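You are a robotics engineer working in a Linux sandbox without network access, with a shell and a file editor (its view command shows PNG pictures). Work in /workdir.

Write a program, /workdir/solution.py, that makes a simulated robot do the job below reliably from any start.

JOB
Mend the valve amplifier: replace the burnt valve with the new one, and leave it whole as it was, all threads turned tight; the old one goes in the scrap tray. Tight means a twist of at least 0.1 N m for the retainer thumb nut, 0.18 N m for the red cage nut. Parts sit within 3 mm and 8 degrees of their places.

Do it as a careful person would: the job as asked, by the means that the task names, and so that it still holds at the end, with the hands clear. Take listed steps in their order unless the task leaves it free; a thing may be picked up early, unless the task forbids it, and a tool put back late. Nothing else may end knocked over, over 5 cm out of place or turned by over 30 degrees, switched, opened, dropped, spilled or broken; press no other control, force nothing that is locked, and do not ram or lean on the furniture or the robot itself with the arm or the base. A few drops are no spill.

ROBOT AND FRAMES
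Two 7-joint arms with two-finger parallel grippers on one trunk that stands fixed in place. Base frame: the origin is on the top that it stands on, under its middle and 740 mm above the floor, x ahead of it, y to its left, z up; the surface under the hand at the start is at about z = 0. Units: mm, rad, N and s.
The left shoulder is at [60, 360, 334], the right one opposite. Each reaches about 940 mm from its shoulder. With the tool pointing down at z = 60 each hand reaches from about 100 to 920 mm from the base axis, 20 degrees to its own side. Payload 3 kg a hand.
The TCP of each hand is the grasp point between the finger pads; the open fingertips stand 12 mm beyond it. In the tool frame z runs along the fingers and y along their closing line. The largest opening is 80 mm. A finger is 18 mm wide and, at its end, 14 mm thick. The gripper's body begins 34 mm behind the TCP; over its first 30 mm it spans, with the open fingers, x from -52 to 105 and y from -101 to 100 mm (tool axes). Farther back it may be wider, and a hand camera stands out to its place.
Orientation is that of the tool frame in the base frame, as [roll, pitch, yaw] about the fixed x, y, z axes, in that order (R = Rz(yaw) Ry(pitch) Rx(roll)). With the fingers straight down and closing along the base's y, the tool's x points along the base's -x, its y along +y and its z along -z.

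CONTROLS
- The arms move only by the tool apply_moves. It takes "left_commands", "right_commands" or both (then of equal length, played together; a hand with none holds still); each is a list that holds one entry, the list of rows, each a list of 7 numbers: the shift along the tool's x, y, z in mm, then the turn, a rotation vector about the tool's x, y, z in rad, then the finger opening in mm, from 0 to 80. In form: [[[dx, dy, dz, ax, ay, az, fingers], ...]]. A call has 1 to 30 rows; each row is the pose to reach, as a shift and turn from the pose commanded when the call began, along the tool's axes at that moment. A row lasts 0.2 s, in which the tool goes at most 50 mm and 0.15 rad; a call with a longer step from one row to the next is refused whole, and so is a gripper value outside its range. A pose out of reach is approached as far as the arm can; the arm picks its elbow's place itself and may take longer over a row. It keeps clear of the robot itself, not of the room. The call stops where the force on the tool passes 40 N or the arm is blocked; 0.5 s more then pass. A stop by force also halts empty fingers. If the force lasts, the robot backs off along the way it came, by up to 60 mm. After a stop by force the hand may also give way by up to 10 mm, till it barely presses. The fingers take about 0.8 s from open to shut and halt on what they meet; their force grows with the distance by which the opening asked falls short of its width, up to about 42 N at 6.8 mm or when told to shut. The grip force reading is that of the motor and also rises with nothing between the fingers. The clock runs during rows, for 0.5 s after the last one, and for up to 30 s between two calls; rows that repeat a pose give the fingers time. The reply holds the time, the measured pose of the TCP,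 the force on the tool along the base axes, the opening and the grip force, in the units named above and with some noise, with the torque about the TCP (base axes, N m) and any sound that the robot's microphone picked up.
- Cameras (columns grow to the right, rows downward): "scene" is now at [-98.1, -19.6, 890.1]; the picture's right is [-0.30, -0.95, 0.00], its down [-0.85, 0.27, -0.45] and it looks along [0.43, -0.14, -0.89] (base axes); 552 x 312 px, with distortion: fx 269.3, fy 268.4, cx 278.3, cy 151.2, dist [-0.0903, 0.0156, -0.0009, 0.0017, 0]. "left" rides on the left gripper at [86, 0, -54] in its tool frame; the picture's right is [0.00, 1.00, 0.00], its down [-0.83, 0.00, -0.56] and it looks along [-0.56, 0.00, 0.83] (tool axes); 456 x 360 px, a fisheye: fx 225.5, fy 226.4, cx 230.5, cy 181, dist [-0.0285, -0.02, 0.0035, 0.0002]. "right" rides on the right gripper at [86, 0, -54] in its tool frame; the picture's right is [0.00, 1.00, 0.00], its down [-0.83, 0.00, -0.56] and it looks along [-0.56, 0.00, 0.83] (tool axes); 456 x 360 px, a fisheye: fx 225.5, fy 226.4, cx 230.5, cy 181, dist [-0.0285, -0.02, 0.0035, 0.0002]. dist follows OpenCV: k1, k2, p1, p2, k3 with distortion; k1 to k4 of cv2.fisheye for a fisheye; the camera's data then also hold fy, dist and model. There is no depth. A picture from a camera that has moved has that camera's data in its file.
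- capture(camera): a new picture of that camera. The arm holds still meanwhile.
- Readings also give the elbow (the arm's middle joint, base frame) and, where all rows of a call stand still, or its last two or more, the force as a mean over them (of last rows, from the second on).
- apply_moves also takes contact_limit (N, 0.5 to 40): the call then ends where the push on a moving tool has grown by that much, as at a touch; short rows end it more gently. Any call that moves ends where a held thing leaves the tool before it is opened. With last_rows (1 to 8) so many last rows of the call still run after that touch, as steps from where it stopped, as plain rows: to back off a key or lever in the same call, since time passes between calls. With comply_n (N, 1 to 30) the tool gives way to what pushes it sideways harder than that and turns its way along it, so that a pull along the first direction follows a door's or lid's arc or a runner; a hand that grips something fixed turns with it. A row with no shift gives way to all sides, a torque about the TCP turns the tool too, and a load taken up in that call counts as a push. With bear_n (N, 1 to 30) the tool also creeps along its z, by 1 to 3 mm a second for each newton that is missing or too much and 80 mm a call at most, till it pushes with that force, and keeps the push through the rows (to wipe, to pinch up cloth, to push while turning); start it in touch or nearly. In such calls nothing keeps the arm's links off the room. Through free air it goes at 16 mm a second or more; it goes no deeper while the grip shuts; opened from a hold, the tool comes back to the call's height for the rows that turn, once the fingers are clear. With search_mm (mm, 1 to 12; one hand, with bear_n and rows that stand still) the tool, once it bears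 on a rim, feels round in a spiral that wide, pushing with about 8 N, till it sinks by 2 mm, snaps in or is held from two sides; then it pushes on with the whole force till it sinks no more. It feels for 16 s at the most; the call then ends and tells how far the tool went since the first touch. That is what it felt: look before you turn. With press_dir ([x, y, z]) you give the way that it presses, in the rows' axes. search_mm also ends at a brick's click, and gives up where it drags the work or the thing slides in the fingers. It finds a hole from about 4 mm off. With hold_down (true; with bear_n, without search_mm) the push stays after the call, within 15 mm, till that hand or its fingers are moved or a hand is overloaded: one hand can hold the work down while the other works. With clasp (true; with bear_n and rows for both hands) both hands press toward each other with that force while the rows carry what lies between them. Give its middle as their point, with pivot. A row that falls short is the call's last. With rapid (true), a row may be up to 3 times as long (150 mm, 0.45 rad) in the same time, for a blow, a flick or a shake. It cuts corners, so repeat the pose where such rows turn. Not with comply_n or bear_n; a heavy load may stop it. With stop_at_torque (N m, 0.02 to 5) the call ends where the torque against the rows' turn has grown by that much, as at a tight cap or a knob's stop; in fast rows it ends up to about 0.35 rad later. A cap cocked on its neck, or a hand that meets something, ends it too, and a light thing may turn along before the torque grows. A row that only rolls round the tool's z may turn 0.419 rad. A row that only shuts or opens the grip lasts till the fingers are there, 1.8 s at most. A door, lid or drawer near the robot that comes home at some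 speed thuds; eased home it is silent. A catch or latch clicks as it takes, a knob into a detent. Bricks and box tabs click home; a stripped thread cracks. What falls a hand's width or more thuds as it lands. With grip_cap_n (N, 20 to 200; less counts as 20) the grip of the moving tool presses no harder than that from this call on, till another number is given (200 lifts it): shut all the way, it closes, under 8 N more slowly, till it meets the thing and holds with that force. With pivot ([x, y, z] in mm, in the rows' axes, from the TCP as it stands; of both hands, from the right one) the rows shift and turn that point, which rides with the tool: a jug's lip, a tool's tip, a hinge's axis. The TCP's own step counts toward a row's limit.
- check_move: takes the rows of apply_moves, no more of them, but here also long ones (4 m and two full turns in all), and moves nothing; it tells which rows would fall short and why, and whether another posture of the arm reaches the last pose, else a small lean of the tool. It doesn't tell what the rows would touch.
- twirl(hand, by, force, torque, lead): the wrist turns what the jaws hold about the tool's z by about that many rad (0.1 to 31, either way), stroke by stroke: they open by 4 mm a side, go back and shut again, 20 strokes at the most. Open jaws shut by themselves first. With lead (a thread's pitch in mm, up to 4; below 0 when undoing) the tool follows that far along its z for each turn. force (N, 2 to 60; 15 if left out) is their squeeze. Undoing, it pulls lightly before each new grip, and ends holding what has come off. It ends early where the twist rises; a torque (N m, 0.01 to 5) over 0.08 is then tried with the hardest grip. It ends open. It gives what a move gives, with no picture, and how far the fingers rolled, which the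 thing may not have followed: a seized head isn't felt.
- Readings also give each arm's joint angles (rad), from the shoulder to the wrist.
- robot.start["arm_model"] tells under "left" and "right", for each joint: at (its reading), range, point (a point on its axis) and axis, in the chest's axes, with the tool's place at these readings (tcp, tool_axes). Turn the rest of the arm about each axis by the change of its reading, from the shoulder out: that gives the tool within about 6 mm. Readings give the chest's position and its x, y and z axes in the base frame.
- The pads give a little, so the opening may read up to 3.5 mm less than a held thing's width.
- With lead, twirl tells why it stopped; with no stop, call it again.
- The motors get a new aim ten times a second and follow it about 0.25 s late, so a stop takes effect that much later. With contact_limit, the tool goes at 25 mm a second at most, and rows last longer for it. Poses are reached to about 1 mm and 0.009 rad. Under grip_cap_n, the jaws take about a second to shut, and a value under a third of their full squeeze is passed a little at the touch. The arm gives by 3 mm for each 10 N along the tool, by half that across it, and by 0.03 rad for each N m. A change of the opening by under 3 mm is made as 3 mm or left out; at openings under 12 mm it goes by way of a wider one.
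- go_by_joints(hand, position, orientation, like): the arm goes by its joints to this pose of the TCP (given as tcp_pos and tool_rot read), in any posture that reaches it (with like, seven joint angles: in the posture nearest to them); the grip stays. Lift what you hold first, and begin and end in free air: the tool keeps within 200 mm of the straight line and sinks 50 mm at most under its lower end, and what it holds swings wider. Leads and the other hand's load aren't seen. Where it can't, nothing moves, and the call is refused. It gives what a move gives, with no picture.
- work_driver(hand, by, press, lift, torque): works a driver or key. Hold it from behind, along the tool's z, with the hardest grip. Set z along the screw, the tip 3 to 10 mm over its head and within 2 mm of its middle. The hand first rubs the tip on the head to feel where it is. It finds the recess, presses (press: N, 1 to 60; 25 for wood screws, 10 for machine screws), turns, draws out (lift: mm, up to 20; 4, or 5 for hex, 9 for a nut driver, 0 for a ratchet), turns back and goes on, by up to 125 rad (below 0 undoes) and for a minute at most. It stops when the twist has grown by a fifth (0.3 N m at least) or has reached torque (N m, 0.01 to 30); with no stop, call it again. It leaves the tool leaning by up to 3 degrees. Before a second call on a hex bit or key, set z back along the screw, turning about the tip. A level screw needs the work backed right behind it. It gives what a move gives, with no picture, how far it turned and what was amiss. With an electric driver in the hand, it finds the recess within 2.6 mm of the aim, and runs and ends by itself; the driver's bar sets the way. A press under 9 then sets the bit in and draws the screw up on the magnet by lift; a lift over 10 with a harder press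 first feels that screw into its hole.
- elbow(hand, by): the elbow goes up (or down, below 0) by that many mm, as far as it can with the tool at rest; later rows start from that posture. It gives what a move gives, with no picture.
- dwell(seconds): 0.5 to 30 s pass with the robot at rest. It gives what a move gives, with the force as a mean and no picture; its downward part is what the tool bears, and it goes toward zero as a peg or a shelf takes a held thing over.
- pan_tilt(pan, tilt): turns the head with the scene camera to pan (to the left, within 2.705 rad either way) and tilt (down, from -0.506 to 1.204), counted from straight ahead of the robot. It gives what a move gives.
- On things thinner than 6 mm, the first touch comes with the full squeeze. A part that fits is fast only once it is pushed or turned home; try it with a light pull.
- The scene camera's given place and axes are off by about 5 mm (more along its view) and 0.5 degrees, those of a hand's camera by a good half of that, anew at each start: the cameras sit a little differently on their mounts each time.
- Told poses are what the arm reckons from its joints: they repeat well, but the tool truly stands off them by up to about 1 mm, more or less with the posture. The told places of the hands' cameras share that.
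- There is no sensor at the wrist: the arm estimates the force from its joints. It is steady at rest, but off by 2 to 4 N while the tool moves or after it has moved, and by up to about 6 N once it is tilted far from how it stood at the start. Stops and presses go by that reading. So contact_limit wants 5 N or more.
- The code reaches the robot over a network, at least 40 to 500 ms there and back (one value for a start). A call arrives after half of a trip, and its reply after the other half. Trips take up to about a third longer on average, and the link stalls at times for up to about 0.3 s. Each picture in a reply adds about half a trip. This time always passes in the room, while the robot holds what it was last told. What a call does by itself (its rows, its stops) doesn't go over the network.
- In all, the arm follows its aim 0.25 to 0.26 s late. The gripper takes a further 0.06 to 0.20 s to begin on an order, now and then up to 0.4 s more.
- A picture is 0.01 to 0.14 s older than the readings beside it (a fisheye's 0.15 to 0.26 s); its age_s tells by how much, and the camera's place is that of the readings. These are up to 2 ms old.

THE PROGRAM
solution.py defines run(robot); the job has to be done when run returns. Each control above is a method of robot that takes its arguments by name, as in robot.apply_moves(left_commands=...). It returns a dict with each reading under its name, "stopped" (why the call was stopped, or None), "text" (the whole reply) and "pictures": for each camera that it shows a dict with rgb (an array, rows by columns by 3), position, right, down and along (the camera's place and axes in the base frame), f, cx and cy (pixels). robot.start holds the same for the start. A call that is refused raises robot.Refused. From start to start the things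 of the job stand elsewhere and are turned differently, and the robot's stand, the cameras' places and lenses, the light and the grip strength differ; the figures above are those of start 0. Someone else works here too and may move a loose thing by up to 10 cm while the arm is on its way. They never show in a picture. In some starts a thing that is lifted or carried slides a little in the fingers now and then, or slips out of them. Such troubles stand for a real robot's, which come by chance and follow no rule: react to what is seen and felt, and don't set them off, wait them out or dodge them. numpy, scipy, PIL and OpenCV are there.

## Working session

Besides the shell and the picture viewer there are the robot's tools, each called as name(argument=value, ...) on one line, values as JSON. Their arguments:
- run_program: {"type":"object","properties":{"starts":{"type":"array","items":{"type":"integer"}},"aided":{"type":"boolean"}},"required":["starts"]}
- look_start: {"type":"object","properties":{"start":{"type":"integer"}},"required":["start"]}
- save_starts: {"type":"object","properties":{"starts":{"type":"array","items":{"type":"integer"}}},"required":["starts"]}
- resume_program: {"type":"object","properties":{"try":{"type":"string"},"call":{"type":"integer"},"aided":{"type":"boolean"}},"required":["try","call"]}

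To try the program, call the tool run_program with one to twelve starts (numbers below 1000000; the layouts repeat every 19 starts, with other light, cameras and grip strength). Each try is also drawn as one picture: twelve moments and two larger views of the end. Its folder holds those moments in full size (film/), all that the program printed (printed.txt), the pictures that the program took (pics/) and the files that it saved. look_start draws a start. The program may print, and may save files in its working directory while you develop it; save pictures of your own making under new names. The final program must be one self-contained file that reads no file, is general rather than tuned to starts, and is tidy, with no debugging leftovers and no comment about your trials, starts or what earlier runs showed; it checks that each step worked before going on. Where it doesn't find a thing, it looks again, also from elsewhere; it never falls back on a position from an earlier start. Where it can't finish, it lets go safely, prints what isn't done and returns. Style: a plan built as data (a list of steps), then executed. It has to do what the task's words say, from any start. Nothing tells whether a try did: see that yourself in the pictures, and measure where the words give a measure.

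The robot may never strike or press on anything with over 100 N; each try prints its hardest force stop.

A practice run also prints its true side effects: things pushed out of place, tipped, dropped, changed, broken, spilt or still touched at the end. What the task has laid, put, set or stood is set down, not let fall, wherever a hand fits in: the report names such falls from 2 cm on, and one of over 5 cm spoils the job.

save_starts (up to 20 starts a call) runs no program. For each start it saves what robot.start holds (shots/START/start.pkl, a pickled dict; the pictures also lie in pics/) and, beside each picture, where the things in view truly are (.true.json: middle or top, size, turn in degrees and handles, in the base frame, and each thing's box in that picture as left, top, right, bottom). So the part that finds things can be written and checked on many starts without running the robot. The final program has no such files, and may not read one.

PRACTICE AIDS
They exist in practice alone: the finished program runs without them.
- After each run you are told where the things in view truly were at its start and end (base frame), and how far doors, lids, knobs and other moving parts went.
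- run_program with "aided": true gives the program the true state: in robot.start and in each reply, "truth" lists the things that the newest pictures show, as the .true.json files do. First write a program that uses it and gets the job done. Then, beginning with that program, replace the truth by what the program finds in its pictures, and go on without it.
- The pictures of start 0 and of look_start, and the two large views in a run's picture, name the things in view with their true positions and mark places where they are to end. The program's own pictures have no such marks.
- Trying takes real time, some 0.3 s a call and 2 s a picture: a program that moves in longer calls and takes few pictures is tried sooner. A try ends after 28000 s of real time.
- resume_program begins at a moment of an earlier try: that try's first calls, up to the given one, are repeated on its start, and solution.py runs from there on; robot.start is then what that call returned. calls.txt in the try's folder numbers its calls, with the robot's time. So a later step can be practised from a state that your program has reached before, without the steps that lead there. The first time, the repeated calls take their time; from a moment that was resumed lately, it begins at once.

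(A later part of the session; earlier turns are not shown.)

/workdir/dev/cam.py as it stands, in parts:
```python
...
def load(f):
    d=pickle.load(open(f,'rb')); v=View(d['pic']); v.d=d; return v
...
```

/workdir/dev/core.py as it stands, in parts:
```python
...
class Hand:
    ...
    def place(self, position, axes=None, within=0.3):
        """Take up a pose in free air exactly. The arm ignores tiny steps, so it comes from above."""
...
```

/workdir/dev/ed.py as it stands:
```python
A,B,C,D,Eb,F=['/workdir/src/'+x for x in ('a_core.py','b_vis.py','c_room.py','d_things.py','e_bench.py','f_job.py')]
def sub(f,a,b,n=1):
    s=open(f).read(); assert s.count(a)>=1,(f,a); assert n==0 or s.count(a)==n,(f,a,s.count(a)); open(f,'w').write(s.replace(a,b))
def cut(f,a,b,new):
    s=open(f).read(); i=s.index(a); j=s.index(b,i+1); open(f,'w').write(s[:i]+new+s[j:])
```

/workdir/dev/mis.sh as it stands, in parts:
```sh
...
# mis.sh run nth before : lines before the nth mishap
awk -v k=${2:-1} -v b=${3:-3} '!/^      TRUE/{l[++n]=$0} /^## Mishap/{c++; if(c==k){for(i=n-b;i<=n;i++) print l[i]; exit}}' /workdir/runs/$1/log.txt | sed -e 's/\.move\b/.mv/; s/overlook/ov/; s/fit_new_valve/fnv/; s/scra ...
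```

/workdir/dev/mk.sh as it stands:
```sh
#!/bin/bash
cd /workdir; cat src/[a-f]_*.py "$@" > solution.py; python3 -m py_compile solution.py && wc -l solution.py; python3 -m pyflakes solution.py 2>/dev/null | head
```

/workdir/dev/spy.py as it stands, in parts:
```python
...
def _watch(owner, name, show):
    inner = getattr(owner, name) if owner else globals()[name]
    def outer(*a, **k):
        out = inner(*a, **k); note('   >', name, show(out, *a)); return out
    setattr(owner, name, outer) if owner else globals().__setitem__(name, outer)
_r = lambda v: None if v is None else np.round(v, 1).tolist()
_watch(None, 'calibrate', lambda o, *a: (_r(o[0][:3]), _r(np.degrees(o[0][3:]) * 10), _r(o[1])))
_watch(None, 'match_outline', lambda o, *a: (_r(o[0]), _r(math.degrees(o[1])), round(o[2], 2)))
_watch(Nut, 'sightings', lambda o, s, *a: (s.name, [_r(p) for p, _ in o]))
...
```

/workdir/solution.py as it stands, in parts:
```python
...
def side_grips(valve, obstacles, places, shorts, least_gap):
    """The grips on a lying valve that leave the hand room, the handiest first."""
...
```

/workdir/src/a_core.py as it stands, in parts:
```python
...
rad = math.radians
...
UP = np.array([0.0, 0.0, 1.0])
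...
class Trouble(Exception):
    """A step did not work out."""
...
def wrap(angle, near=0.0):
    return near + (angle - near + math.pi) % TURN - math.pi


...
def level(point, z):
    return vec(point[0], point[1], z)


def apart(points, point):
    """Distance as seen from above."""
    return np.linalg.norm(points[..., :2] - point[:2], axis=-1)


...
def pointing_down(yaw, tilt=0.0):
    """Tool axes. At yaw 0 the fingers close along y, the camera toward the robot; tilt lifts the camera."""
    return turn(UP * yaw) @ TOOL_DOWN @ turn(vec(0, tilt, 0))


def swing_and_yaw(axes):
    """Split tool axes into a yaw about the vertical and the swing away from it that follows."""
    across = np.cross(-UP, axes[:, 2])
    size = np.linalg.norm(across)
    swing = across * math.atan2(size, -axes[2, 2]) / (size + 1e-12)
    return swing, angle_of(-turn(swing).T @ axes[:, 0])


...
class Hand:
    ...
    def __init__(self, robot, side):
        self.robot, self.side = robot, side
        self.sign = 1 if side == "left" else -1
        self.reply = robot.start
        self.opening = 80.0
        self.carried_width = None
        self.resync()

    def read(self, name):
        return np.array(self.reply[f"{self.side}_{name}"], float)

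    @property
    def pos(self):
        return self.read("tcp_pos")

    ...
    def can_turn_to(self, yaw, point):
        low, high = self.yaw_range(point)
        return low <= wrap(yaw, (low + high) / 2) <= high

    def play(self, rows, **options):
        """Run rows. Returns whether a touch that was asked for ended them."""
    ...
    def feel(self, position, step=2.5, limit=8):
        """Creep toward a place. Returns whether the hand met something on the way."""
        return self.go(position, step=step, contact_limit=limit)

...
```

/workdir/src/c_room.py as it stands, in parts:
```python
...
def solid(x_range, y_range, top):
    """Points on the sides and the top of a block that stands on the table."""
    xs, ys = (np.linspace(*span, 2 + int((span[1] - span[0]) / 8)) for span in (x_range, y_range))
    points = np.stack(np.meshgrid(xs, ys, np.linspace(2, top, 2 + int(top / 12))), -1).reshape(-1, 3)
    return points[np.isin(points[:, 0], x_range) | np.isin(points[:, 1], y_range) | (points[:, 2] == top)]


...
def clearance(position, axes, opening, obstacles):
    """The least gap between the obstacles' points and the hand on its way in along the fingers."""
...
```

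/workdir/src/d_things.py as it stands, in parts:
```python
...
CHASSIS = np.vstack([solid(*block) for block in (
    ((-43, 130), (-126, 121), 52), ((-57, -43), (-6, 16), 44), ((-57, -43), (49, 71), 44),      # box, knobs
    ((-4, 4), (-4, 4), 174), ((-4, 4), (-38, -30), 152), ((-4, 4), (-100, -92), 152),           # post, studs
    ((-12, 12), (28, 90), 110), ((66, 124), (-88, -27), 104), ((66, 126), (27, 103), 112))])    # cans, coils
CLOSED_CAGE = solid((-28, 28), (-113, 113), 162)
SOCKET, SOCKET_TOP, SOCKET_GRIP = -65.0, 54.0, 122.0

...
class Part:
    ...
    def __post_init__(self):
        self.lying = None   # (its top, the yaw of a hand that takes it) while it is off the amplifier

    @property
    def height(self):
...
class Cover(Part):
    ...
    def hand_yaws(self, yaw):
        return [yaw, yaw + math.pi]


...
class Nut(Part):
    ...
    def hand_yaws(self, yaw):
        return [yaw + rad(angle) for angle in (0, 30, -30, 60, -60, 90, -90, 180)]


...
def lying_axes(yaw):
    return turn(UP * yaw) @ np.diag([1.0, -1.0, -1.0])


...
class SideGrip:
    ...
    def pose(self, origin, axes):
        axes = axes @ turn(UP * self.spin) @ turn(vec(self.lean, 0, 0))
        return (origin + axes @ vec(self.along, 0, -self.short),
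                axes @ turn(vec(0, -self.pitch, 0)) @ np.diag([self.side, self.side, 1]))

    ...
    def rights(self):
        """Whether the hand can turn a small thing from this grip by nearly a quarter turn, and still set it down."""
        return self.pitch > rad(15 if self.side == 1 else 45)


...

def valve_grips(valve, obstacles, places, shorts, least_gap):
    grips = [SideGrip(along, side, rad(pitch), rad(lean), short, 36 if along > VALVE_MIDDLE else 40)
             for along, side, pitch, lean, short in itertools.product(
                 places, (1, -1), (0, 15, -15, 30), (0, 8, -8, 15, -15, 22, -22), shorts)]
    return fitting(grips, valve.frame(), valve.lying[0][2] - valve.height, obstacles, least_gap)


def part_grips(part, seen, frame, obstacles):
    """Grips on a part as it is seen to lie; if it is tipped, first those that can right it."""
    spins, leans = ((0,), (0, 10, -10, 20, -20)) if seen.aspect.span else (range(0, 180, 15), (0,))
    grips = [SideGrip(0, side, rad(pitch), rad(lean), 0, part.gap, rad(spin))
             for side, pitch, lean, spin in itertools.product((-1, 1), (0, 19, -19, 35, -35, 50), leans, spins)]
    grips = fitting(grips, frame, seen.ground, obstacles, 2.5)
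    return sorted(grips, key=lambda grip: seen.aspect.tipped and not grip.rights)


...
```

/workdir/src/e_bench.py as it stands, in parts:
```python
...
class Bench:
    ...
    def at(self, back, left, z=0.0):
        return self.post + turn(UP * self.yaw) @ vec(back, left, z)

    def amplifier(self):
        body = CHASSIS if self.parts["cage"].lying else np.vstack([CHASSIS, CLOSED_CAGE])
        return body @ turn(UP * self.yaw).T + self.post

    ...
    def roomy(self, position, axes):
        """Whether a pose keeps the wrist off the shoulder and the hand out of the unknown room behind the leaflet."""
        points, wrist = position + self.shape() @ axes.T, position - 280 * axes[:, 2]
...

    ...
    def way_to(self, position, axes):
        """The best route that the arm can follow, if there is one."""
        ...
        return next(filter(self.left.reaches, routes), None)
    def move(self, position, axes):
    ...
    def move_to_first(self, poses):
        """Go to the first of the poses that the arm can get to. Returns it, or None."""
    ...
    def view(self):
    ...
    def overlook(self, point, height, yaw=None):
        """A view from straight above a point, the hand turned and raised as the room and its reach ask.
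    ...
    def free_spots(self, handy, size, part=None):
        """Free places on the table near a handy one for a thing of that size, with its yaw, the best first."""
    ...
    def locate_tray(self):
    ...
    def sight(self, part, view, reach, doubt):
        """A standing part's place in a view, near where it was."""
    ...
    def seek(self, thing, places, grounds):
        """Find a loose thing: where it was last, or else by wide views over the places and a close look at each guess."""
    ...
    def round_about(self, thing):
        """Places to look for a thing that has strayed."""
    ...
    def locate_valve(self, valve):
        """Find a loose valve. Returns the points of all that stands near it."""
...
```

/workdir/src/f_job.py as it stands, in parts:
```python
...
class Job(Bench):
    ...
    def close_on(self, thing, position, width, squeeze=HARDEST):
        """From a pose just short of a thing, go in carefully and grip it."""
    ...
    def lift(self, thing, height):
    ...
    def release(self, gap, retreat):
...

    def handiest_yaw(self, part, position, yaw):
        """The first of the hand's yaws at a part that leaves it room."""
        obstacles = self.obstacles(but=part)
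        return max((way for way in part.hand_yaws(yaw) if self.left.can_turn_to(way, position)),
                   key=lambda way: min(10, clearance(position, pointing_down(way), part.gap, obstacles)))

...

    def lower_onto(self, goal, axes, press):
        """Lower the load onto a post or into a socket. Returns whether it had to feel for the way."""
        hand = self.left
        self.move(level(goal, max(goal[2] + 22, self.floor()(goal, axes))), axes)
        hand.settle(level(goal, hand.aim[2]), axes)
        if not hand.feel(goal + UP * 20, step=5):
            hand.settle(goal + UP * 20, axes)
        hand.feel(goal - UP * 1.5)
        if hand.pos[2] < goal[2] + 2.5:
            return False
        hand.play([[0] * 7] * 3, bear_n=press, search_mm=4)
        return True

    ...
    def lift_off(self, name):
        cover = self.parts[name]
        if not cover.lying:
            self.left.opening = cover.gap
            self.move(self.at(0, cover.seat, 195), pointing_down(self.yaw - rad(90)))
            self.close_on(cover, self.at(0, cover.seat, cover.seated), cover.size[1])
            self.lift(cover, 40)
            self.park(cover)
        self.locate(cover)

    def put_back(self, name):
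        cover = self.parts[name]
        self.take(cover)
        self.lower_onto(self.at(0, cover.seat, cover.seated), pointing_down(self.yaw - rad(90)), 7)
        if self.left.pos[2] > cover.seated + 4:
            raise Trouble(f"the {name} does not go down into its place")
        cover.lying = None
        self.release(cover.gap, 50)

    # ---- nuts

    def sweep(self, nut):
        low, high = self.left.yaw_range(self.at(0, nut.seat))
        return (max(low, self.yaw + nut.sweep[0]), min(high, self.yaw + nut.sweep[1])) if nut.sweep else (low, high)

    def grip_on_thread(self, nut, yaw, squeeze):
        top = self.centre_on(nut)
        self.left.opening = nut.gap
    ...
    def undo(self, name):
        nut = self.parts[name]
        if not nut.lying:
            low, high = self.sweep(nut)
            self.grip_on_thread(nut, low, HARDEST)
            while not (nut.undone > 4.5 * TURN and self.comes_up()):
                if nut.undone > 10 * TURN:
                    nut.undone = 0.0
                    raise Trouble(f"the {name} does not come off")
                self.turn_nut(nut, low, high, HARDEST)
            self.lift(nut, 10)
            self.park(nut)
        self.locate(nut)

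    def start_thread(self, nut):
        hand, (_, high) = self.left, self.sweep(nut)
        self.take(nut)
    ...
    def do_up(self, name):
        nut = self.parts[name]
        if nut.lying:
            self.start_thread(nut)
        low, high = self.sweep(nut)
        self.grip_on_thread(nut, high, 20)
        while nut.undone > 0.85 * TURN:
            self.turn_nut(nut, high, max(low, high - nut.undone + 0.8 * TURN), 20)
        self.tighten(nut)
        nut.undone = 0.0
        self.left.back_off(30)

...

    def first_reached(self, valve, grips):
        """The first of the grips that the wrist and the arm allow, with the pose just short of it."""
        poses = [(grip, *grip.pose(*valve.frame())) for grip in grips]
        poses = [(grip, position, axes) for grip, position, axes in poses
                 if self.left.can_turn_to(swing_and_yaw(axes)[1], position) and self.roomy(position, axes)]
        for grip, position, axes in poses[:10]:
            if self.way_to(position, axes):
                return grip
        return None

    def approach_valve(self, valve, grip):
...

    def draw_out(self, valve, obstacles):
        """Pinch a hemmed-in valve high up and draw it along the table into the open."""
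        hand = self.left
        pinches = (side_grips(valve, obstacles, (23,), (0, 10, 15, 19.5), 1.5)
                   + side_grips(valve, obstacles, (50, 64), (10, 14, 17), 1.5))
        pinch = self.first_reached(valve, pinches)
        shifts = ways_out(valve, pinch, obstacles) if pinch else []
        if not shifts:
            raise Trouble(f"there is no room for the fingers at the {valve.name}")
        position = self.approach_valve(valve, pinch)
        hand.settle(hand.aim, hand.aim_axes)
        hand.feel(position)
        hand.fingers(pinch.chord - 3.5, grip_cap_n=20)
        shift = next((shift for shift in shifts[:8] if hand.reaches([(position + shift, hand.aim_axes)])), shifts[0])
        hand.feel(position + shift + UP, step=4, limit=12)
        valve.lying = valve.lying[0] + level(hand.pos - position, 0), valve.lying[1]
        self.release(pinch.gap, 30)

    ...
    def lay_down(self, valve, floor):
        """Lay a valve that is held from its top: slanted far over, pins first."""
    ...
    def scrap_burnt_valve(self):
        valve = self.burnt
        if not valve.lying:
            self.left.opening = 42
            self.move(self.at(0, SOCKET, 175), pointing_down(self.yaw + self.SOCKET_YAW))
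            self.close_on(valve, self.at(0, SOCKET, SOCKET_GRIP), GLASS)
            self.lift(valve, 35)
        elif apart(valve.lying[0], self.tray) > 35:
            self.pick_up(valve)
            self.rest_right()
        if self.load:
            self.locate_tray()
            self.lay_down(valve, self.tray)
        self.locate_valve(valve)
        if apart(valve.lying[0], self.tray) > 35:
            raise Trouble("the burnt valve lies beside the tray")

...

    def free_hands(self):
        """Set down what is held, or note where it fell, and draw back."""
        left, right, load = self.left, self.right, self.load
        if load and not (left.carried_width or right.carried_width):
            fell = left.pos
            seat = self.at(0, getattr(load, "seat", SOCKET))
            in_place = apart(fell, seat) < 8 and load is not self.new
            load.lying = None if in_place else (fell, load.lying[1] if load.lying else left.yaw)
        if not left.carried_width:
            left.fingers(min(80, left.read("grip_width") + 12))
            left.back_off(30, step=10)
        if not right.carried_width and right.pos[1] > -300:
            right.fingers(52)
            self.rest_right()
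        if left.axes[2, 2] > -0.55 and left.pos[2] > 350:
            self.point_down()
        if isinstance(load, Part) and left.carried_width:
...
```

```bash
cd /workdir; cat > /tmp/e.py <<'EOF'
exec(open('dev/ed.py').read())
sub(D,'''        self.lying = None   # (its top, the yaw of a hand that takes it) while it is off the amplifier
''','''        self.lying = None   # (its top, the yaw of a hand that takes it) while it is off the amplifier
        self.astray = False     # whether it may be anywhere and lie in any way
''')
sub(D,'''CLOSED_CAGE = solid((-28, 28), (-113, 113), 162)
''','''FITTED = {"cage": solid((-28, 28), (-113, 113), 162), "retainer": solid((-18, 18), (-106, -24), 138)}
''')
sub(D,'''    ((-4, 4), (-4, 4), 174), ((-4, 4), (-38, -30), 152), ((-4, 4), (-100, -92), 152),           # post, studs
''','''    ((-4, 4), (-4, 4), 174), ((-4, 4), (-38, -30), 152), ((-4, 4), (-100, -92), 152),           # post, studs
    ((-14, 14), (-79, -51), 138),                                                               # valve
''')
sub(D,'(0, 19, -19, 35, -35, 50), leans','(0, 25, -25, 12, -12, 38, -38, 50), leans')
sub(D,'''        return self.pitch > rad(15 if self.side == 1 else 45)''','''        return self.pitch > rad(20 if self.side == 1 else 45)''')
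sub(Eb,'''        body = CHASSIS if self.parts["cage"].lying else np.vstack([CHASSIS, CLOSED_CAGE])
''','''        body = np.vstack([CHASSIS, *(points for name, points in FITTED.items() if not self.parts[name].lying)])
''')
cut(F,'    def handiest_yaw','    def lower_onto','''    def first_reached(self, frame, grips):
        """The first of the grips that the wrist and the arm allow."""
        poses = [(grip, *grip.pose(*frame)) for grip in grips]
        poses = [(grip, position, axes) for grip, position, axes in poses
                 if self.left.can_turn_to(swing_and_yaw(axes)[1], position) and self.roomy(position, axes)]
        return next((grip for grip, position, axes in poses[:10] if self.way_to(position, axes)), None)

    def approach(self, frame, grip):
        """Go to the pose just short of a grip. Returns the grip's place."""
        position, axes = grip.pose(*frame)
        self.left.opening = grip.gap
        self.move(position - (36 - grip.short) * axes[:, 2], axes)
        return position

    def handiest_yaw(self, part):
        """The first of the hand's yaws that leaves it room at a standing part, if any does."""
        (top, yaw), obstacles = part.lying, self.obstacles(but=part)
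        room = {way: min(10, clearance(top - UP * part.top, pointing_down(way), part.gap, obstacles))
                for way in part.hand_yaws(yaw) if self.left.can_turn_to(way, top)}
        return max(room, key=room.get) if max(room.values()) > 3 else None

    def parking_poses(self, part, tilt):
        """Poses just over free places of the table at which the open hand has room."""
        obstacles, spots = self.obstacles(but=part), self.free_spots(part.parking, part.size, part)
        for least, (spot, yaw) in itertools.product((12, 4), spots):
            position, axes = level(spot, part.standing), pointing_down(yaw, tilt)
            if (self.left.can_turn_to(yaw, spot) and self.roomy(position, axes)
                    and clearance(position, axes, part.gap, obstacles) > least):
                yield position + UP * 25, axes

    def park(self, part, tilt=0.0):
        """Stand the part in the hand on the table."""
        hand, leeway = self.left, 8 if part.astray else 0
        for _ in range(3):
            if not self.move_to_first(self.parking_poses(part, tilt)):
                break
            spot = level(hand.aim, part.standing)
            hand.feel(spot - UP * (1.5 + leeway))
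            if hand.pos[2] < part.standing + 12 + leeway:
                part.lying = level(spot, part.height), hand.yaw
                self.release(part.gap, part.top + 25 + leeway)
                return
            self.room[apart(self.table.points, spot) < 40] = 0
        raise Trouble(f"there is no free place for the {part.name}")

    def retrieve(self, part):
        """Find a part that has strayed. Unless it sits in its place or stands in the open, set it down anew."""
        seen = self.seek(part, self.round_about(part), self.GROUNDS)
        yaw = part.lying[1]
        if isinstance(part, Cover):
            yaw += wrap(2 * (seen.yaw - yaw)) / 2
        part.lying = level(seen.position, seen.ground + part.height), yaw
        if not seen.aspect.tipped:
            if apart(seen.position, self.at(0, part.seat)) < 4 and seen.ground > part.seated - part.standing - 10:
                part.lying, part.astray = None, False
                return
            if seen.ground < 2 and self.handiest_yaw(part) is not None:
                part.astray = False
                return
        frame = level(seen.position, seen.ground + seen.aspect.middle), lying_axes(seen.yaw)
        grip = self.first_reached(frame, part_grips(part, seen, frame, self.obstacles(but=part)))
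        if not grip:
            raise Trouble(f"there is no room for the fingers at the {part.name}")
        self.close_on(part, self.approach(frame, grip), part.size[1])
        self.lift(part, 30)
        tilt = grip.side * (seen.aspect.tipped * grip.rights * rad(90) - grip.pitch)
        self.park(part, np.clip(tilt, rad(-25), rad(50)))

    def locate(self, part):
        """Make sure where a part that is off the amplifier stands."""
        for _ in range(8):
            if not part.lying:
                return
            if part.astray:
                self.retrieve(part)
                continue
            top, yaw = part.lying
            found = self.sight(part, self.overlook(top, top[2] + 110 + 0.6 * part.size[0], yaw), 15, rad(8))
            part.lying = found[0] if found else part.lying
            if found and self.handiest_yaw(part) is not None:
                return
            part.astray = True
        raise Trouble(f"the {part.name} does not come to stand in the open")

    def take(self, part):
        """Pick a part up from the table, after a last look that it is still there."""
        top = part.lying[0]
        self.left.opening = part.gap
        self.move(top + UP * 20, pointing_down(self.handiest_yaw(part)))
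        if not any(apart(seen, top) < 10 for seen, _ in self.sight(part, self.view(), 12, rad(4))):
            raise Trouble(f"the {part.name} is no longer where it stood")
        self.close_on(part, top - UP * part.top, part.size[1])
        self.lift(part, 25)

''')
sub(F,'''            self.park(cover)
        self.locate(cover)
''','''            self.park(cover)
        self.locate(cover)
        if not cover.lying:
            raise Trouble(f"the {name} is back on the amplifier")
''')
cut(F,'        self.take(cover)','    # ---- nuts','''        self.locate(cover)
        if cover.lying:
            self.take(cover)
            self.lower_onto(self.at(0, cover.seat, cover.seated), pointing_down(self.yaw - rad(90)), 7)
            if self.left.pos[2] > cover.seated + 4:
                raise Trouble(f"the {name} does not go down into its place")
            cover.lying = None
            self.release(cover.gap, 50)

''')
sub(F,'''            self.park(nut)
        self.locate(nut)
''','''            self.park(nut)
        self.locate(nut)
        if not nut.lying:
            raise Trouble(f"the {name} is back on its thread")
''')
sub(F,'''        if nut.lying:
            self.start_thread(nut)''','''        self.locate(nut)
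        if nut.lying:
            self.start_thread(nut)''')
cut(F,'    def first_reached(self, valve','    def draw_out','')
sub(F,'side_grips(','valve_grips(',0)
sub(F,'''        pinches = (valve_grips(valve, obstacles, (23,), (0, 10, 15, 19.5), 1.5)
                   + valve_grips(valve, obstacles, (50, 64), (10, 14, 17), 1.5))''','''        pinches = (valve_grips(valve, obstacles, (23,), (0, 10, 15, 19.5), 1.5)
                   + valve_grips(valve, obstacles, (50, 64), (10, 14, 17), 1.5))''')
sub(F,'self.first_reached(valve, ','self.first_reached(valve.frame(), ',0)
sub(F,'self.approach_valve(valve, ','self.approach(valve.frame(), ',0)
sub(F,'''            fell = left.pos
            seat = self.at(0, getattr(load, "seat", SOCKET))
            in_place = apart(fell, seat) < 8 and load is not self.new
            load.lying = None if in_place else (fell, load.lying[1] if load.lying else left.yaw)
''','''            self.note_fall(load)
''')
sub(F,'''    def free_hands(self):''','''    def note_fall(self, thing):
        """A thing has left the fingers: it is first looked for right below them."""
        fell = self.left.pos
        if isinstance(thing, Part):
            over_seat = apart(fell, self.at(0, thing.seat)) < 8
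            thing.lying = level(fell, thing.seated + thing.top if over_seat else thing.height), self.left.yaw
            thing.astray = True
        elif thing is self.new or apart(fell, self.at(0, SOCKET)) > 8 or fell[2] > SOCKET_GRIP + 12:
            thing.lying = level(fell, thing.height), self.left.yaw

    def free_hands(self):''')
sub(F,'''            self.lay_down(valve, self.tray)
        self.locate_valve(valve)''','''            self.lay_down(valve, self.tray)
            self.locate_tray()
        self.locate_valve(valve)''')
sub(A,'''        self.carried_width = None
        self.play([[0, 0, 0, 0, 0, 0, opening]], **options)
''','''        self.carried_width = None
        try:
            self.play([[0, 0, 0, 0, 0, 0, opening]], **options)
        except Trouble:     # a jolt as the fingers let go halts them
            if opening < self.read("grip_width"):
                raise
            self.play([[0, 0, 0, 0, 0, 0, opening]], **options)
''')
sub('dev/spy.py',"_watch(None, 'match_outline', lambda o, *a: (_r(o[0]), _r(math.degrees(o[1])), round(o[2], 2)))","""_watch(None, 'find_loose', lambda o, t, v, ar, reach, *a: (t.name, reach, round(o.score, 2), _r(o.position), round(math.degrees(o.yaw)), 'aspect', [a is o.aspect for a in t.aspects].index(True), 'ground', _r(o.ground)))
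_watch(Cover, 'sightings', lambda o, s, *a: (s.name, [(_r(p), _r(math.degrees(y))) for p, y in o]))""")
EOF
python3 /tmp/e.py && dev/mk.sh dev/spy.py; grep -n "LOST\|lost what" -r runs/01[2-8]_*/log.txt | head -20; ls runs | tail -30 | tr '\n' ' '
```

```text
1771 solution.py
runs/013_start0/log.txt:89:## Mishap: the left hand lost what it held.
runs/014_start0/log.txt:417:## Mishap: the left hand lost what it held.
runs/014_start0/log.txt:435:## Mishap: the left hand lost what it held.
runs/014_start3/log.txt:443:## Mishap: the left hand lost what it held.
runs/017_start23/log.txt:302:## Mishap: the left hand lost what it held.
runs/017_start25/log.txt:111:## Mishap: the left hand lost what it held.
runs/017_start25/log.txt:300:## Mishap: the left hand lost what it held.
runs/017_start26/log.txt:292:## Mishap: the left hand lost what it held.
runs/017_start30/log.txt:286:## Mishap: the left hand lost what it held.
runs/017_start37/log.txt:313:## Mishap: the left hand lost what it held.
runs/018_start21/log.txt:291:## Mishap: the left hand lost what it held.
runs/018_start23/log.txt:291:## Mishap: the left hand lost what it held.
runs/018_start23/log.txt:305:## Mishap: the left hand lost what it held.
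runs/018_start25/log.txt:126:## Mishap: the left hand lost what it held.
runs/018_start25/log.txt:138:## Mishap: the left hand lost what it held.
runs/018_start27/log.txt:111:## Mishap: the left hand lost what it held.
runs/018_start30/log.txt:296:## Mishap: the left hand lost what it held.
runs/018_start30/log.txt:310:## Mishap: the left hand lost what it held.
runs/018_start32/log.txt:288:## Mishap: the left hand lost what it held.
runs/018_start32/log.txt:300:## Mishap: the left hand lost what it held.
017_start20 017_start21 017_start23 017_start25 017_start26 017_start27 017_start28 017_start29 017_start30 017_start31 017_start34 017_start37 018_start20 018_start21 018_start22 018_start23 018_start24 018_start25 018_start26 018_start27 018_start30 018_start32 018_start34 018_start37 019_start20 019_start21 019_start23 019_start24 019_start26 019_start32 
```

```bash
cd /workdir; for r in 013_start0 014_start0 014_start3 017_start23 017_start25 017_start26 018_start21 018_start23 018_start25 018_start27 018_start32; do echo == $r; grep -v "^      TRUE\|^      TEXT" runs/$r/log.txt | grep -B1 "lost what" | grep -v "^##\|^--" | sed -e 's/STOP stopped in /STOP /; s/(left hand): //; s/, / /g' | cut -c1-190; done
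```

```text
== 013_start0
61 t151 undo.park.move.travel L [444.0 322.9 56.0] yaw -90 tilt 0 F [0.1 1.9 0.4] Tz 0.17 w 5.2 0.2  STOP row 25 the held thing left the tool; the commanded pose is now the measured one 
== 014_start0
356 t769 put_back.lower_onto.move.travel L [632.9 324.3 196.4] yaw -90 tilt 0 F [0.7 2.5 -0.2] Tz -0.06 w 10.8 0.1  STOP row 6 the held thing left the tool; the commanded pose is now the mea
369 t790 put_back.lower_onto.move.travel L [633.9 325.6 147.2] yaw -83 tilt 0 F [0.5 1.4 -0.5] Tz -0.03 w 17.1 0.1  STOP row 4 the held thing left the tool; the commanded pose is now the mea
== 014_start3
376 t802 put_back.lower_onto.move.travel L [360.8 -66.9 316.0] yaw -58 tilt 1 F [1.8 -0.1 -0.5] Tz -0.22 w 23.1 0.1  STOP row 29 the held thing left the tool; the commanded pose is now the m
== 017_start23
253 t524 lift_off.move L [301.5 -100.6 193.0] yaw -90 tilt 0 F [-0.3 -0.1 -0.1] Tz -0.17 w 48.4 0.1   
== 017_start25
77 t147 undo.park.move L [430.2 364.0 63.0] yaw -89 tilt 0 F [0.1 -0.8 -0.7] Tz 0.18 w 5.9 0.0  STOP row 20 the held thing left the tool; the commanded pose is now the measured one 
249 t476 lift_off.move L [304.3 -101.2 195.0] yaw -90 tilt 0 F [0.6 -0.9 0.5] Tz 0.11 w 48.4 0.1   
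== 017_start26
246 t520 lift_off.move L [253.7 -102.7 197.1] yaw -90 tilt 0 F [0.1 0.7 0.3] Tz 0.04 w 48.6 0.0   
== 018_start21
265 t458 lift_off.move L [304.9 -52.1 195.3] yaw -90 tilt 0 F [-0.1 0.5 1.2] Tz 0.17 w 48.3 0.0   
== 018_start23
264 t504 lift_off.move L [303.4 -100.9 195.1] yaw -90 tilt 0 F [0.3 0.4 1.0] Tz -0.11 w 48.4 0.1   
276 t526 lift_off.move L [303.0 -101.3 195.4] yaw -90 tilt 0 F [-0.4 -0.8 0.5] Tz -0.1 w 48.4 0.0   
== 018_start25
102 t165 lift_off.lift L [303.8 -36.7 184.9] yaw -90 tilt 0 F [-0.1 0.5 -0.9] Tz 0.17 w 19.7 0.2  STOP row 8 the held thing left the tool; the commanded pose is now the measured one 
112 t182 lift_off.move L [304.6 -37.3 194.6] yaw -90 tilt 0 F [1.7 -0.3 -0.6] Tz 0.06 w 71.9 0.2   
== 018_start27
87 t142 undo.park.move_to_first L [408.9 486.6 63.2] yaw -75 tilt 0 F [0.5 0.8 1.2] Tz -0.04 w 0.0 34.6  STOP row 18 the held thing left the tool; the commanded pose is now the measured one 
== 018_start32
264 t523 lift_off.move L [254.8 48.4 194.4] yaw -90 tilt 0 F [1.0 0.5 1.3] Tz -0.21 w 48.3 0.1   
274 t540 lift_off.move L [254.3 48.2 194.8] yaw -90 tilt 0 F [0.6 1.0 1.5] Tz -0.15 w 48.3 0.0   
```

run_program(starts=[21,23,25,27,30,32,37,28], aided=true)

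```text
start 21: the program ran to its end; ended at 1289 s after 664 calls; force stops 0; side effects: none; picture: runs/020_start21/film.png
truly, at the start (base frame, mm): valve cage middle [304.0, 12.0, 107.0], turned -90.0 degrees; new valve middle [345.0, -251.0, 15.0], turned -83.0 degrees; red cage nut middle [304.0, 12.0, 170.0], turned -90.0 degrees; burnt valve middle [304.0, -53.0, 96.0], turned -90.0 degrees; scrap top [317.0, 248.0, 4.0], turned -89.0 degrees; leaflet middle [618.0, 119.0, 133.0], turned -91.0 degrees; red bar magnet middle [421.0, -333.0, 13.0], turned -90.0 degrees; blue bar magnet middle [421.0, -437.0, 13.0], turned -90.0 degrees; brass base plate middle [348.0, -385.0, 31.0], turned -90.0 degrees
truly, at the end (base frame, mm): valve cage middle [303.0, 14.0, 107.0], turned -91.0 degrees; red cage nut middle [302.0, 13.0, 170.0], turned -34.0 degrees; burnt valve middle [312.0, 242.0, 19.0], turned -32.0 degrees; scrap top [317.0, 248.0, 4.0], turned -89.0 degrees; valve amplifier middle [347.0, 10.0, 87.0], turned -91.0 degrees; valve amplifier tone knob middle [252.0, 17.0, 32.0], turned to 0.0 degrees (shut 0.0, open 300.0); valve amplifier volume knob middle [253.0, 74.0, 32.0], turned to 0.0 degrees (shut 0.0, open 300.0); valve holding block middle [316.0, -195.0, 11.0], turned -90.0 degrees; scrap tray middle [317.0, 248.0, 15.0], turned -89.0 degrees; leaflet middle [618.0, 119.0, 133.0], turned -91.0 degrees; pickup cover middle [248.0, -385.0, 25.0], turned -90.0 degrees; blue bar magnet middle [421.0, -437.0, 13.0], turned -90.0 degrees; brass base plate middle [348.0, -385.0, 31.0], turned -90.0 degrees; leaflet middle [620.0, -610.0, 133.0], turned -90.0 degrees; black coil middle [356.0, -825.0, 15.0], turned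 -90.0 degrees
truly, parts that move: valve amplifier tone knob turns from 0 (shut) to 300 (open) degrees: 0 at the start, 0 to 0 on the way, 0 at the end; valve amplifier volume knob turns from 0 (shut) to 300 (open) degrees: 0 at the start, 0 to 0 on the way, 0 at the end
The amplifier is mended.

start 23: the program ran to its end; ended at 1855 s after 1607 calls; force stops 0; side effects: none; picture: runs/020_start23/film.png
truly, at the start (base frame, mm): valve cage middle [304.0, -38.0, 107.0], turned -90.0 degrees; new valve middle [212.0, -113.0, 15.0], turned -80.0 degrees; red cage nut middle [304.0, -38.0, 170.0], turned -90.0 degrees; burnt valve middle [304.0, -103.0, 96.0], turned -90.0 degrees; scrap top [359.0, 206.0, 4.0], turned -100.0 degrees; leaflet middle [590.0, 3.0, 133.0], turned -87.0 degrees; red bar magnet middle [421.0, -383.0, 13.0], turned -90.0 degrees; scrap tray middle [359.0, 206.0, 15.0], turned -100.0 degrees; valve amplifier middle [349.0, -40.0, 87.0], turned -90.0 degrees; blue bar magnet middle [421.0, -487.0, 13.0], turned -90.0 degrees; brass base plate middle [348.0, -435.0, 31.0], turned -90.0 degrees; valve holding block middle [316.0, -245.0, 11.0], turned -90.0 degrees; cover board middle [331.0, -435.0, 8.0], turned -90.0 degrees; leaflet middle [620.0, -660.0, 133.0], turned -90.0 degrees
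truly, at the end (base frame, mm): valve cage middle [302.0, -37.0, 107.0], turned -91.0 degrees; red cage nut middle [303.0, -37.0, 170.0], turned -119.0 degrees; burnt valve middle [350.0, 203.0, 19.0], turned -29.0 degrees; scrap top [359.0, 206.0, 4.0], turned -100.0 degrees; valve amplifier middle [347.0, -40.0, 87.0], turned -91.0 degrees; valve amplifier tone knob middle [252.0, -33.0, 32.0], turned to 0.0 degrees (shut 0.0, open 300.0); valve amplifier volume knob middle [253.0, 24.0, 32.0], turned to 0.0 degrees (shut 0.0, open 300.0); leaflet middle [590.0, 3.0, 133.0], turned -87.0 degrees; valve holding block middle [316.0, -245.0, 11.0], turned -90.0 degrees; scrap tray middle [359.0, 206.0, 15.0], turned -100.0 degrees; pickup cover middle [248.0, -435.0, 25.0], turned -90.0 degrees; brass base plate middle [348.0, -435.0, 31.0], turned -90.0 degrees; blue bar magnet middle [421.0, -487.0, 13.0], turned -90.0 degrees; cover board middle [331.0, -435.0, 8.0], turned -90.0 degrees; leaflet middle [620.0, -660.0, 133.0], turned -90.0 degrees
truly, parts that move: valve amplifier tone knob turns from 0 (shut) to 300 (open) degrees: 0 at the start, 0 to 0 on the way, 0 at the end; valve amplifier volume knob turns from 0 (shut) to 300 (open) degrees: 0 at the start, 0 to 0 on the way, 0 at the end
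Mishap: there is no room for the fingers at the new valve.
Mishap: the new valve is not between the fingers.
The amplifier is mended.

start 25: the program ran to its end; ended at 1272 s after 669 calls; force stops 0; side effects: none; picture: runs/020_start25/film.png
truly, at the start (base frame, mm): valve cage middle [304.0, -38.0, 107.0], turned -90.0 degrees; new valve middle [314.0, -214.0, 15.0], turned 170.0 degrees; red cage nut middle [304.0, -38.0, 170.0], turned -90.0 degrees; scrap top [361.0, 220.0, 4.0], turned -112.0 degrees; leaflet middle [580.0, -108.0, 133.0], turned -86.0 degrees; valve amplifier middle [349.0, -40.0, 87.0], turned -90.0 degrees; red bar magnet middle [421.0, -383.0, 13.0], turned -90.0 degrees; brass base plate middle [348.0, -435.0, 31.0], turned -90.0 degrees; valve holding block middle [325.0, -288.0, 11.0], turned -93.0 degrees; blue bar magnet middle [421.0, -487.0, 13.0], turned -90.0 degrees; valve amplifier volume knob middle [253.0, 22.0, 32.0], turned to 0.0 degrees (shut 0.0, open 300.0); cover board middle [331.0, -435.0, 8.0], turned -90.0 degrees; valve amplifier tone knob middle [253.0, -35.0, 32.0], turned to 0.0 degrees (shut 0.0, open 300.0); scrap tray middle [361.0, 220.0, 15.0], turned -112.0 degrees
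truly, at the end (base frame, mm): valve cage middle [303.0, -37.0, 107.0], turned -90.0 degrees; red cage nut middle [303.0, -38.0, 170.0], turned -38.0 degrees; burnt valve middle [355.0, 218.0, 19.0], turned -50.0 degrees; scrap top [361.0, 220.0, 4.0], turned -112.0 degrees; valve amplifier middle [348.0, -40.0, 87.0], turned -90.0 degrees; valve amplifier tone knob middle [253.0, -34.0, 32.0], turned to 0.0 degrees (shut 0.0, open 300.0); valve amplifier volume knob middle [253.0, 23.0, 32.0], turned to 0.0 degrees (shut 0.0, open 300.0); leaflet middle [580.0, -108.0, 133.0], turned -86.0 degrees; valve holding block middle [325.0, -288.0, 11.0], turned -93.0 degrees; pickup cover middle [248.0, -435.0, 25.0], turned -90.0 degrees; scrap tray middle [361.0, 220.0, 15.0], turned -112.0 degrees; brass base plate middle [348.0, -435.0, 31.0], turned -90.0 degrees; blue bar magnet middle [421.0, -487.0, 13.0], turned -90.0 degrees; cover board middle [331.0, -435.0, 8.0], turned -90.0 degrees; leaflet middle [620.0, -660.0, 133.0], turned -90.0 degrees
truly, parts that move: valve amplifier volume knob turns from 0 (shut) to 300 (open) degrees: 0 at the start, 0 to 0 on the way, 0 at the end; valve amplifier tone knob turns from 0 (shut) to 300 (open) degrees: 0 at the start, 0 to 0 on the way, 0 at the end
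The amplifier is mended.

start 27: the program ran to its end; ended at 888 s after 562 calls; force stops 0; side effects: none; picture: runs/020_start27/film.png
truly, at the start (base frame, mm): valve cage middle [304.0, 62.0, 107.0], turned -90.0 degrees; new valve middle [213.0, -118.0, 15.0], turned 102.0 degrees; red cage nut middle [304.0, 62.0, 170.0], turned -90.0 degrees; burnt valve middle [304.0, -3.0, 96.0], turned -90.0 degrees; scrap top [328.0, 282.0, 4.0], turned -76.0 degrees; leaflet middle [613.0, 18.0, 133.0], turned -89.0 degrees; red bar magnet middle [421.0, -283.0, 13.0], turned -90.0 degrees; brass base plate middle [348.0, -335.0, 31.0], turned -90.0 degrees; blue bar magnet middle [421.0, -387.0, 13.0], turned -90.0 degrees; cover board middle [331.0, -335.0, 8.0], turned -90.0 degrees; valve amplifier middle [349.0, 60.0, 87.0], turned -90.0 degrees; pickup cover middle [248.0, -335.0, 25.0], turned -90.0 degrees
truly, at the end (base frame, mm): valve retainer middle [572.0, 446.0, 5.0], turned -90.0 degrees; valve cage middle [552.0, 603.0, 55.0], turned 0.0 degrees; new valve middle [303.0, -3.0, 96.0], turned -93.0 degrees; retainer thumb nut middle [506.0, 445.0, 7.0], turned 67.0 degrees; retainer thumb nut middle [451.0, 450.0, 7.0], turned 158.0 degrees; red cage nut middle [433.0, 538.0, 9.0], turned -171.0 degrees; burnt valve middle [321.0, 281.0, 19.0], turned -62.0 degrees; scrap top [328.0, 282.0, 4.0], turned -76.0 degrees; black coil middle [356.0, -775.0, 15.0], turned -90.0 degrees; pole piece board middle [336.0, -775.0, 9.0], turned -90.0 degrees; scrap tray middle [328.0, 282.0, 15.0], turned -76.0 degrees; cream coil middle [414.0, -775.0, 15.0], turned -90.0 degrees; leaflet middle [620.0, -560.0, 133.0], turned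 -90.0 degrees
truly, parts that move: valve amplifier tone knob turns from 0 (shut) to 300 (open) degrees: 0 at the start, 0 to 0 on the way, 0 at the end; valve amplifier volume knob turns from 0 (shut) to 300 (open) degrees: 0 at the start, 0 to 0 on the way, 0 at the end
Mishap: the retainer is no longer where it stood.
Mishap: the retainer does not go down into its place.
Mishap: the left hand lost what it held.
Mishap: the retainer does not go down into its place.
Not done: put the retainer back; tighten the outer thumb nut; tighten the inner thumb nut; find the thumb nuts again; put the cage back; tighten the red cage nut.

start 30: the program ran to its end; ended at 1373 s after 772 calls; force stops 0; side effects: none; picture: runs/020_start30/film.png
truly, at the start (base frame, mm): valve cage middle [254.0, -38.0, 107.0], turned -90.0 degrees; new valve middle [339.0, -276.0, 15.0], turned 12.0 degrees; red cage nut middle [254.0, -38.0, 170.0], turned -90.0 degrees; burnt valve middle [254.0, -103.0, 96.0], turned -90.0 degrees; scrap top [306.0, 231.0, 4.0], turned -82.0 degrees; leaflet middle [549.0, 27.0, 133.0], turned -86.0 degrees; leaflet middle [570.0, -660.0, 133.0], turned -90.0 degrees; red bar magnet middle [371.0, -383.0, 13.0], turned -90.0 degrees; blue bar magnet middle [371.0, -487.0, 13.0], turned -90.0 degrees
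truly, at the end (base frame, mm): valve cage middle [254.0, -39.0, 107.0], turned -90.0 degrees; red cage nut middle [253.0, -38.0, 170.0], turned 7.0 degrees; burnt valve middle [299.0, 217.0, 19.0], turned -21.0 degrees; scrap top [306.0, 231.0, 4.0], turned -82.0 degrees; valve amplifier middle [298.0, -40.0, 87.0], turned -90.0 degrees; valve amplifier tone knob middle [203.0, -35.0, 32.0], turned to 0.0 degrees (shut 0.0, open 300.0); valve amplifier volume knob middle [203.0, 22.0, 32.0], turned to 0.0 degrees (shut 0.0, open 300.0); leaflet middle [549.0, 27.0, 133.0], turned -86.0 degrees; valve holding block middle [273.0, -260.0, 11.0], turned -112.0 degrees; blue bar magnet middle [371.0, -487.0, 13.0], turned -90.0 degrees; leaflet middle [570.0, -660.0, 133.0], turned -90.0 degrees; brass base plate middle [298.0, -435.0, 31.0], turned -90.0 degrees; pickup cover middle [198.0, -435.0, 25.0], turned -90.0 degrees; scrap tray middle [306.0, 231.0, 15.0], turned -82.0 degrees; cover board middle [281.0, -435.0, 8.0], turned -90.0 degrees; red bar magnet middle [371.0, -383.0, 13.0], turned -90.0 degrees
truly, parts that move: valve amplifier tone knob turns from 0 (shut) to 300 (open) degrees: 0 at the start, 0 to 0 on the way, 0 at the end; valve amplifier volume knob turns from 0 (shut) to 300 (open) degrees: 0 at the start, 0 to 0 on the way, 0 at the end
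The amplifier is mended.

start 32: the program ran to its end; ended at 1692 s after 878 calls; force stops 2, the hardest at 40 N; side effects: none; picture: runs/020_start32/film.png
truly, at the start (base frame, mm): valve cage middle [254.0, 112.0, 107.0], turned -90.0 degrees; new valve middle [143.0, 58.0, 15.0], turned -84.0 degrees; red cage nut middle [254.0, 112.0, 170.0], turned -90.0 degrees; burnt valve middle [254.0, 47.0, 96.0], turned -90.0 degrees; scrap top [323.0, 374.0, 4.0], turned -128.0 degrees; leaflet middle [552.0, 223.0, 133.0], turned -91.0 degrees; scrap tray middle [323.0, 374.0, 15.0], turned -128.0 degrees; valve amplifier middle [298.0, 110.0, 87.0], turned -90.0 degrees
truly, at the end (base frame, mm): valve cage middle [249.0, 118.0, 107.0], turned -93.0 degrees; red cage nut middle [248.0, 118.0, 170.0], turned -24.0 degrees; burnt valve middle [327.0, 369.0, 19.0], turned 7.0 degrees; scrap top [323.0, 374.0, 4.0], turned -128.0 degrees; valve amplifier middle [293.0, 113.0, 87.0], turned -93.0 degrees; valve amplifier tone knob middle [198.0, 123.0, 32.0], turned to 0.0 degrees (shut 0.0, open 300.0); valve amplifier volume knob middle [201.0, 180.0, 32.0], turned to 0.0 degrees (shut 0.0, open 300.0); valve holding block middle [162.0, 4.0, 11.0], turned -109.0 degrees; leaflet middle [552.0, 223.0, 133.0], turned -91.0 degrees; black coil middle [306.0, -725.0, 15.0], turned -90.0 degrees; cream coil middle [364.0, -725.0, 15.0], turned -90.0 degrees; pole piece board middle [286.0, -725.0, 9.0], turned -90.0 degrees; scrap tray middle [323.0, 374.0, 15.0], turned -128.0 degrees; leaflet middle [570.0, -510.0, 133.0], turned -90.0 degrees
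truly, parts that move: valve amplifier tone knob turns from 0 (shut) to 300 (open) degrees: 0 at the start, 0 to 0 on the way, 0 at the end; valve amplifier volume knob turns from 0 (shut) to 300 (open) degrees: 0 at the start, 0 to 0 on the way, 0 at the end
Mishap: the outer thumb nut is no longer where it stood.
Mishap: stopped in row 12 (left hand): the force on the tool passed its limit at 40 N (the readings are from after the stop); the commanded pose is now the measured one.
Mishap: stopped in row 5 (left hand): the force on the tool passed its limit at 40 N (the readings are from after the stop); the commanded pose is now the measured one.
The amplifier is mended.

start 37: the program ran to its end; ended at 588 s after 711 calls; force stops 0; side effects: none; picture: runs/020_start37/film.png
truly, at the start (base frame, mm): valve cage middle [254.0, -38.0, 107.0], turned -90.0 degrees; new valve middle [187.0, -248.0, 15.0], turned -11.0 degrees; red cage nut middle [254.0, -38.0, 170.0], turned -90.0 degrees; burnt valve middle [254.0, -103.0, 96.0], turned -90.0 degrees; scrap top [291.0, 238.0, 4.0], turned -118.0 degrees; leaflet middle [505.0, 12.0, 133.0], turned -90.0 degrees; red bar magnet middle [371.0, -383.0, 13.0], turned -90.0 degrees; blue bar magnet middle [371.0, -487.0, 13.0], turned -90.0 degrees; brass base plate middle [298.0, -435.0, 31.0], turned -90.0 degrees; leaflet middle [570.0, -660.0, 133.0], turned -90.0 degrees; valve amplifier middle [299.0, -40.0, 87.0], turned -90.0 degrees; cover board middle [281.0, -435.0, 8.0], turned -90.0 degrees
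truly, at the end (base frame, mm): valve retainer middle [524.0, 344.0, 5.0], turned -90.0 degrees; valve cage middle [487.0, 502.0, 55.0], turned 0.0 degrees; new valve middle [187.0, -248.0, 15.0], turned -11.0 degrees; retainer thumb nut middle [458.0, 345.0, 7.0], turned -46.0 degrees; retainer thumb nut middle [401.0, 343.0, 7.0], turned 158.0 degrees; red cage nut middle [381.0, 437.0, 9.0], turned -131.0 degrees; burnt valve middle [285.0, 230.0, 19.0], turned -53.0 degrees; scrap top [291.0, 238.0, 4.0], turned -118.0 degrees; valve holding block middle [238.0, -258.0, 11.0], turned -91.0 degrees; valve amplifier middle [298.0, -40.0, 87.0], turned -90.0 degrees; valve amplifier tone knob middle [203.0, -35.0, 32.0], turned to 0.0 degrees (shut 0.0, open 300.0); red bar magnet middle [371.0, -383.0, 13.0], turned -90.0 degrees; pickup cover middle [198.0, -435.0, 25.0], turned -90.0 degrees; brass base plate middle [298.0, -435.0, 31.0], turned -90.0 degrees; valve amplifier volume knob middle [203.0, 22.0, 32.0], turned to 0.0 degrees (shut 0.0, open 300.0); cover board middle [281.0, -435.0, 8.0], turned -90.0 degrees
truly, parts that move: valve amplifier tone knob turns from 0 (shut) to 300 (open) degrees: 0 at the start, 0 to 0 on the way, 0 at the end; valve amplifier volume knob turns from 0 (shut) to 300 (open) degrees: 0 at the start, 0 to 0 on the way, 0 at the end
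Mishap: there is no room for the fingers at the new valve.
Mishap: there is no room for the fingers at the new valve.
Mishap: there is no room for the fingers at the new valve.
Mishap: there is no room for the fingers at the new valve.
Not done: plug in the new valve; put the retainer back; tighten the outer thumb nut; tighten the inner thumb nut; find the thumb nuts again; put the cage back; tighten the red cage nut.

start 28: the program ran to its end; ended at 657 s after 404 calls; force stops 0; side effects: none; picture: runs/020_start28/film.png
truly, at the start (base frame, mm): valve cage middle [304.0, 12.0, 107.0], turned -90.0 degrees; new valve middle [374.0, -185.0, 15.0], turned 168.0 degrees; red cage nut middle [304.0, 12.0, 170.0], turned -90.0 degrees; scrap top [334.0, 224.0, 4.0], turned -89.0 degrees; leaflet middle [579.0, -41.0, 133.0], turned -97.0 degrees
truly, at the end (base frame, mm): valve retainer middle [572.0, 396.0, 5.0], turned -90.0 degrees; valve cage middle [541.0, 551.0, 55.0], turned 0.0 degrees; new valve middle [377.0, -216.0, 15.0], turned 169.0 degrees; retainer thumb nut middle [506.0, 396.0, 7.0], turned -45.0 degrees; retainer thumb nut middle [451.0, 396.0, 7.0], turned 158.0 degrees; burnt valve middle [331.0, 216.0, 19.0], turned -21.0 degrees; scrap top [334.0, 224.0, 4.0], turned -89.0 degrees; valve holding block middle [316.0, -195.0, 11.0], turned -90.0 degrees; pickup cover middle [248.0, -385.0, 25.0], turned -90.0 degrees; brass base plate middle [348.0, -385.0, 31.0], turned -90.0 degrees; red bar magnet middle [421.0, -333.0, 13.0], turned -90.0 degrees; cover board middle [331.0, -385.0, 8.0], turned -90.0 degrees; blue bar magnet middle [421.0, -437.0, 13.0], turned -90.0 degrees; valve amplifier middle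 [348.0, 10.0, 87.0], turned -90.0 degrees; valve amplifier tone knob middle [253.0, 15.0, 32.0], turned to 0.0 degrees (shut 0.0, open 300.0); leaflet middle [579.0, -41.0, 133.0], turned -97.0 degrees
truly, parts that move: valve amplifier tone knob turns from 0 (shut) to 300 (open) degrees: 0 at the start, 0 to 0 on the way, 0 at the end; valve amplifier volume knob turns from 0 (shut) to 300 (open) degrees: 0 at the start, 0 to 0 on the way, 0 at the end
Mishap: there is no room for the fingers at the new valve.
Mishap: there is no room for the fingers at the new valve.
Mishap: there is no room for the fingers at the new valve.
Mishap: there is no room for the fingers at the new valve.
Not done: plug in the new valve; put the retainer back; tighten the outer thumb nut; tighten the inner thumb nut; find the thumb nuts again; put the cage back; tighten the red cage nut.
```

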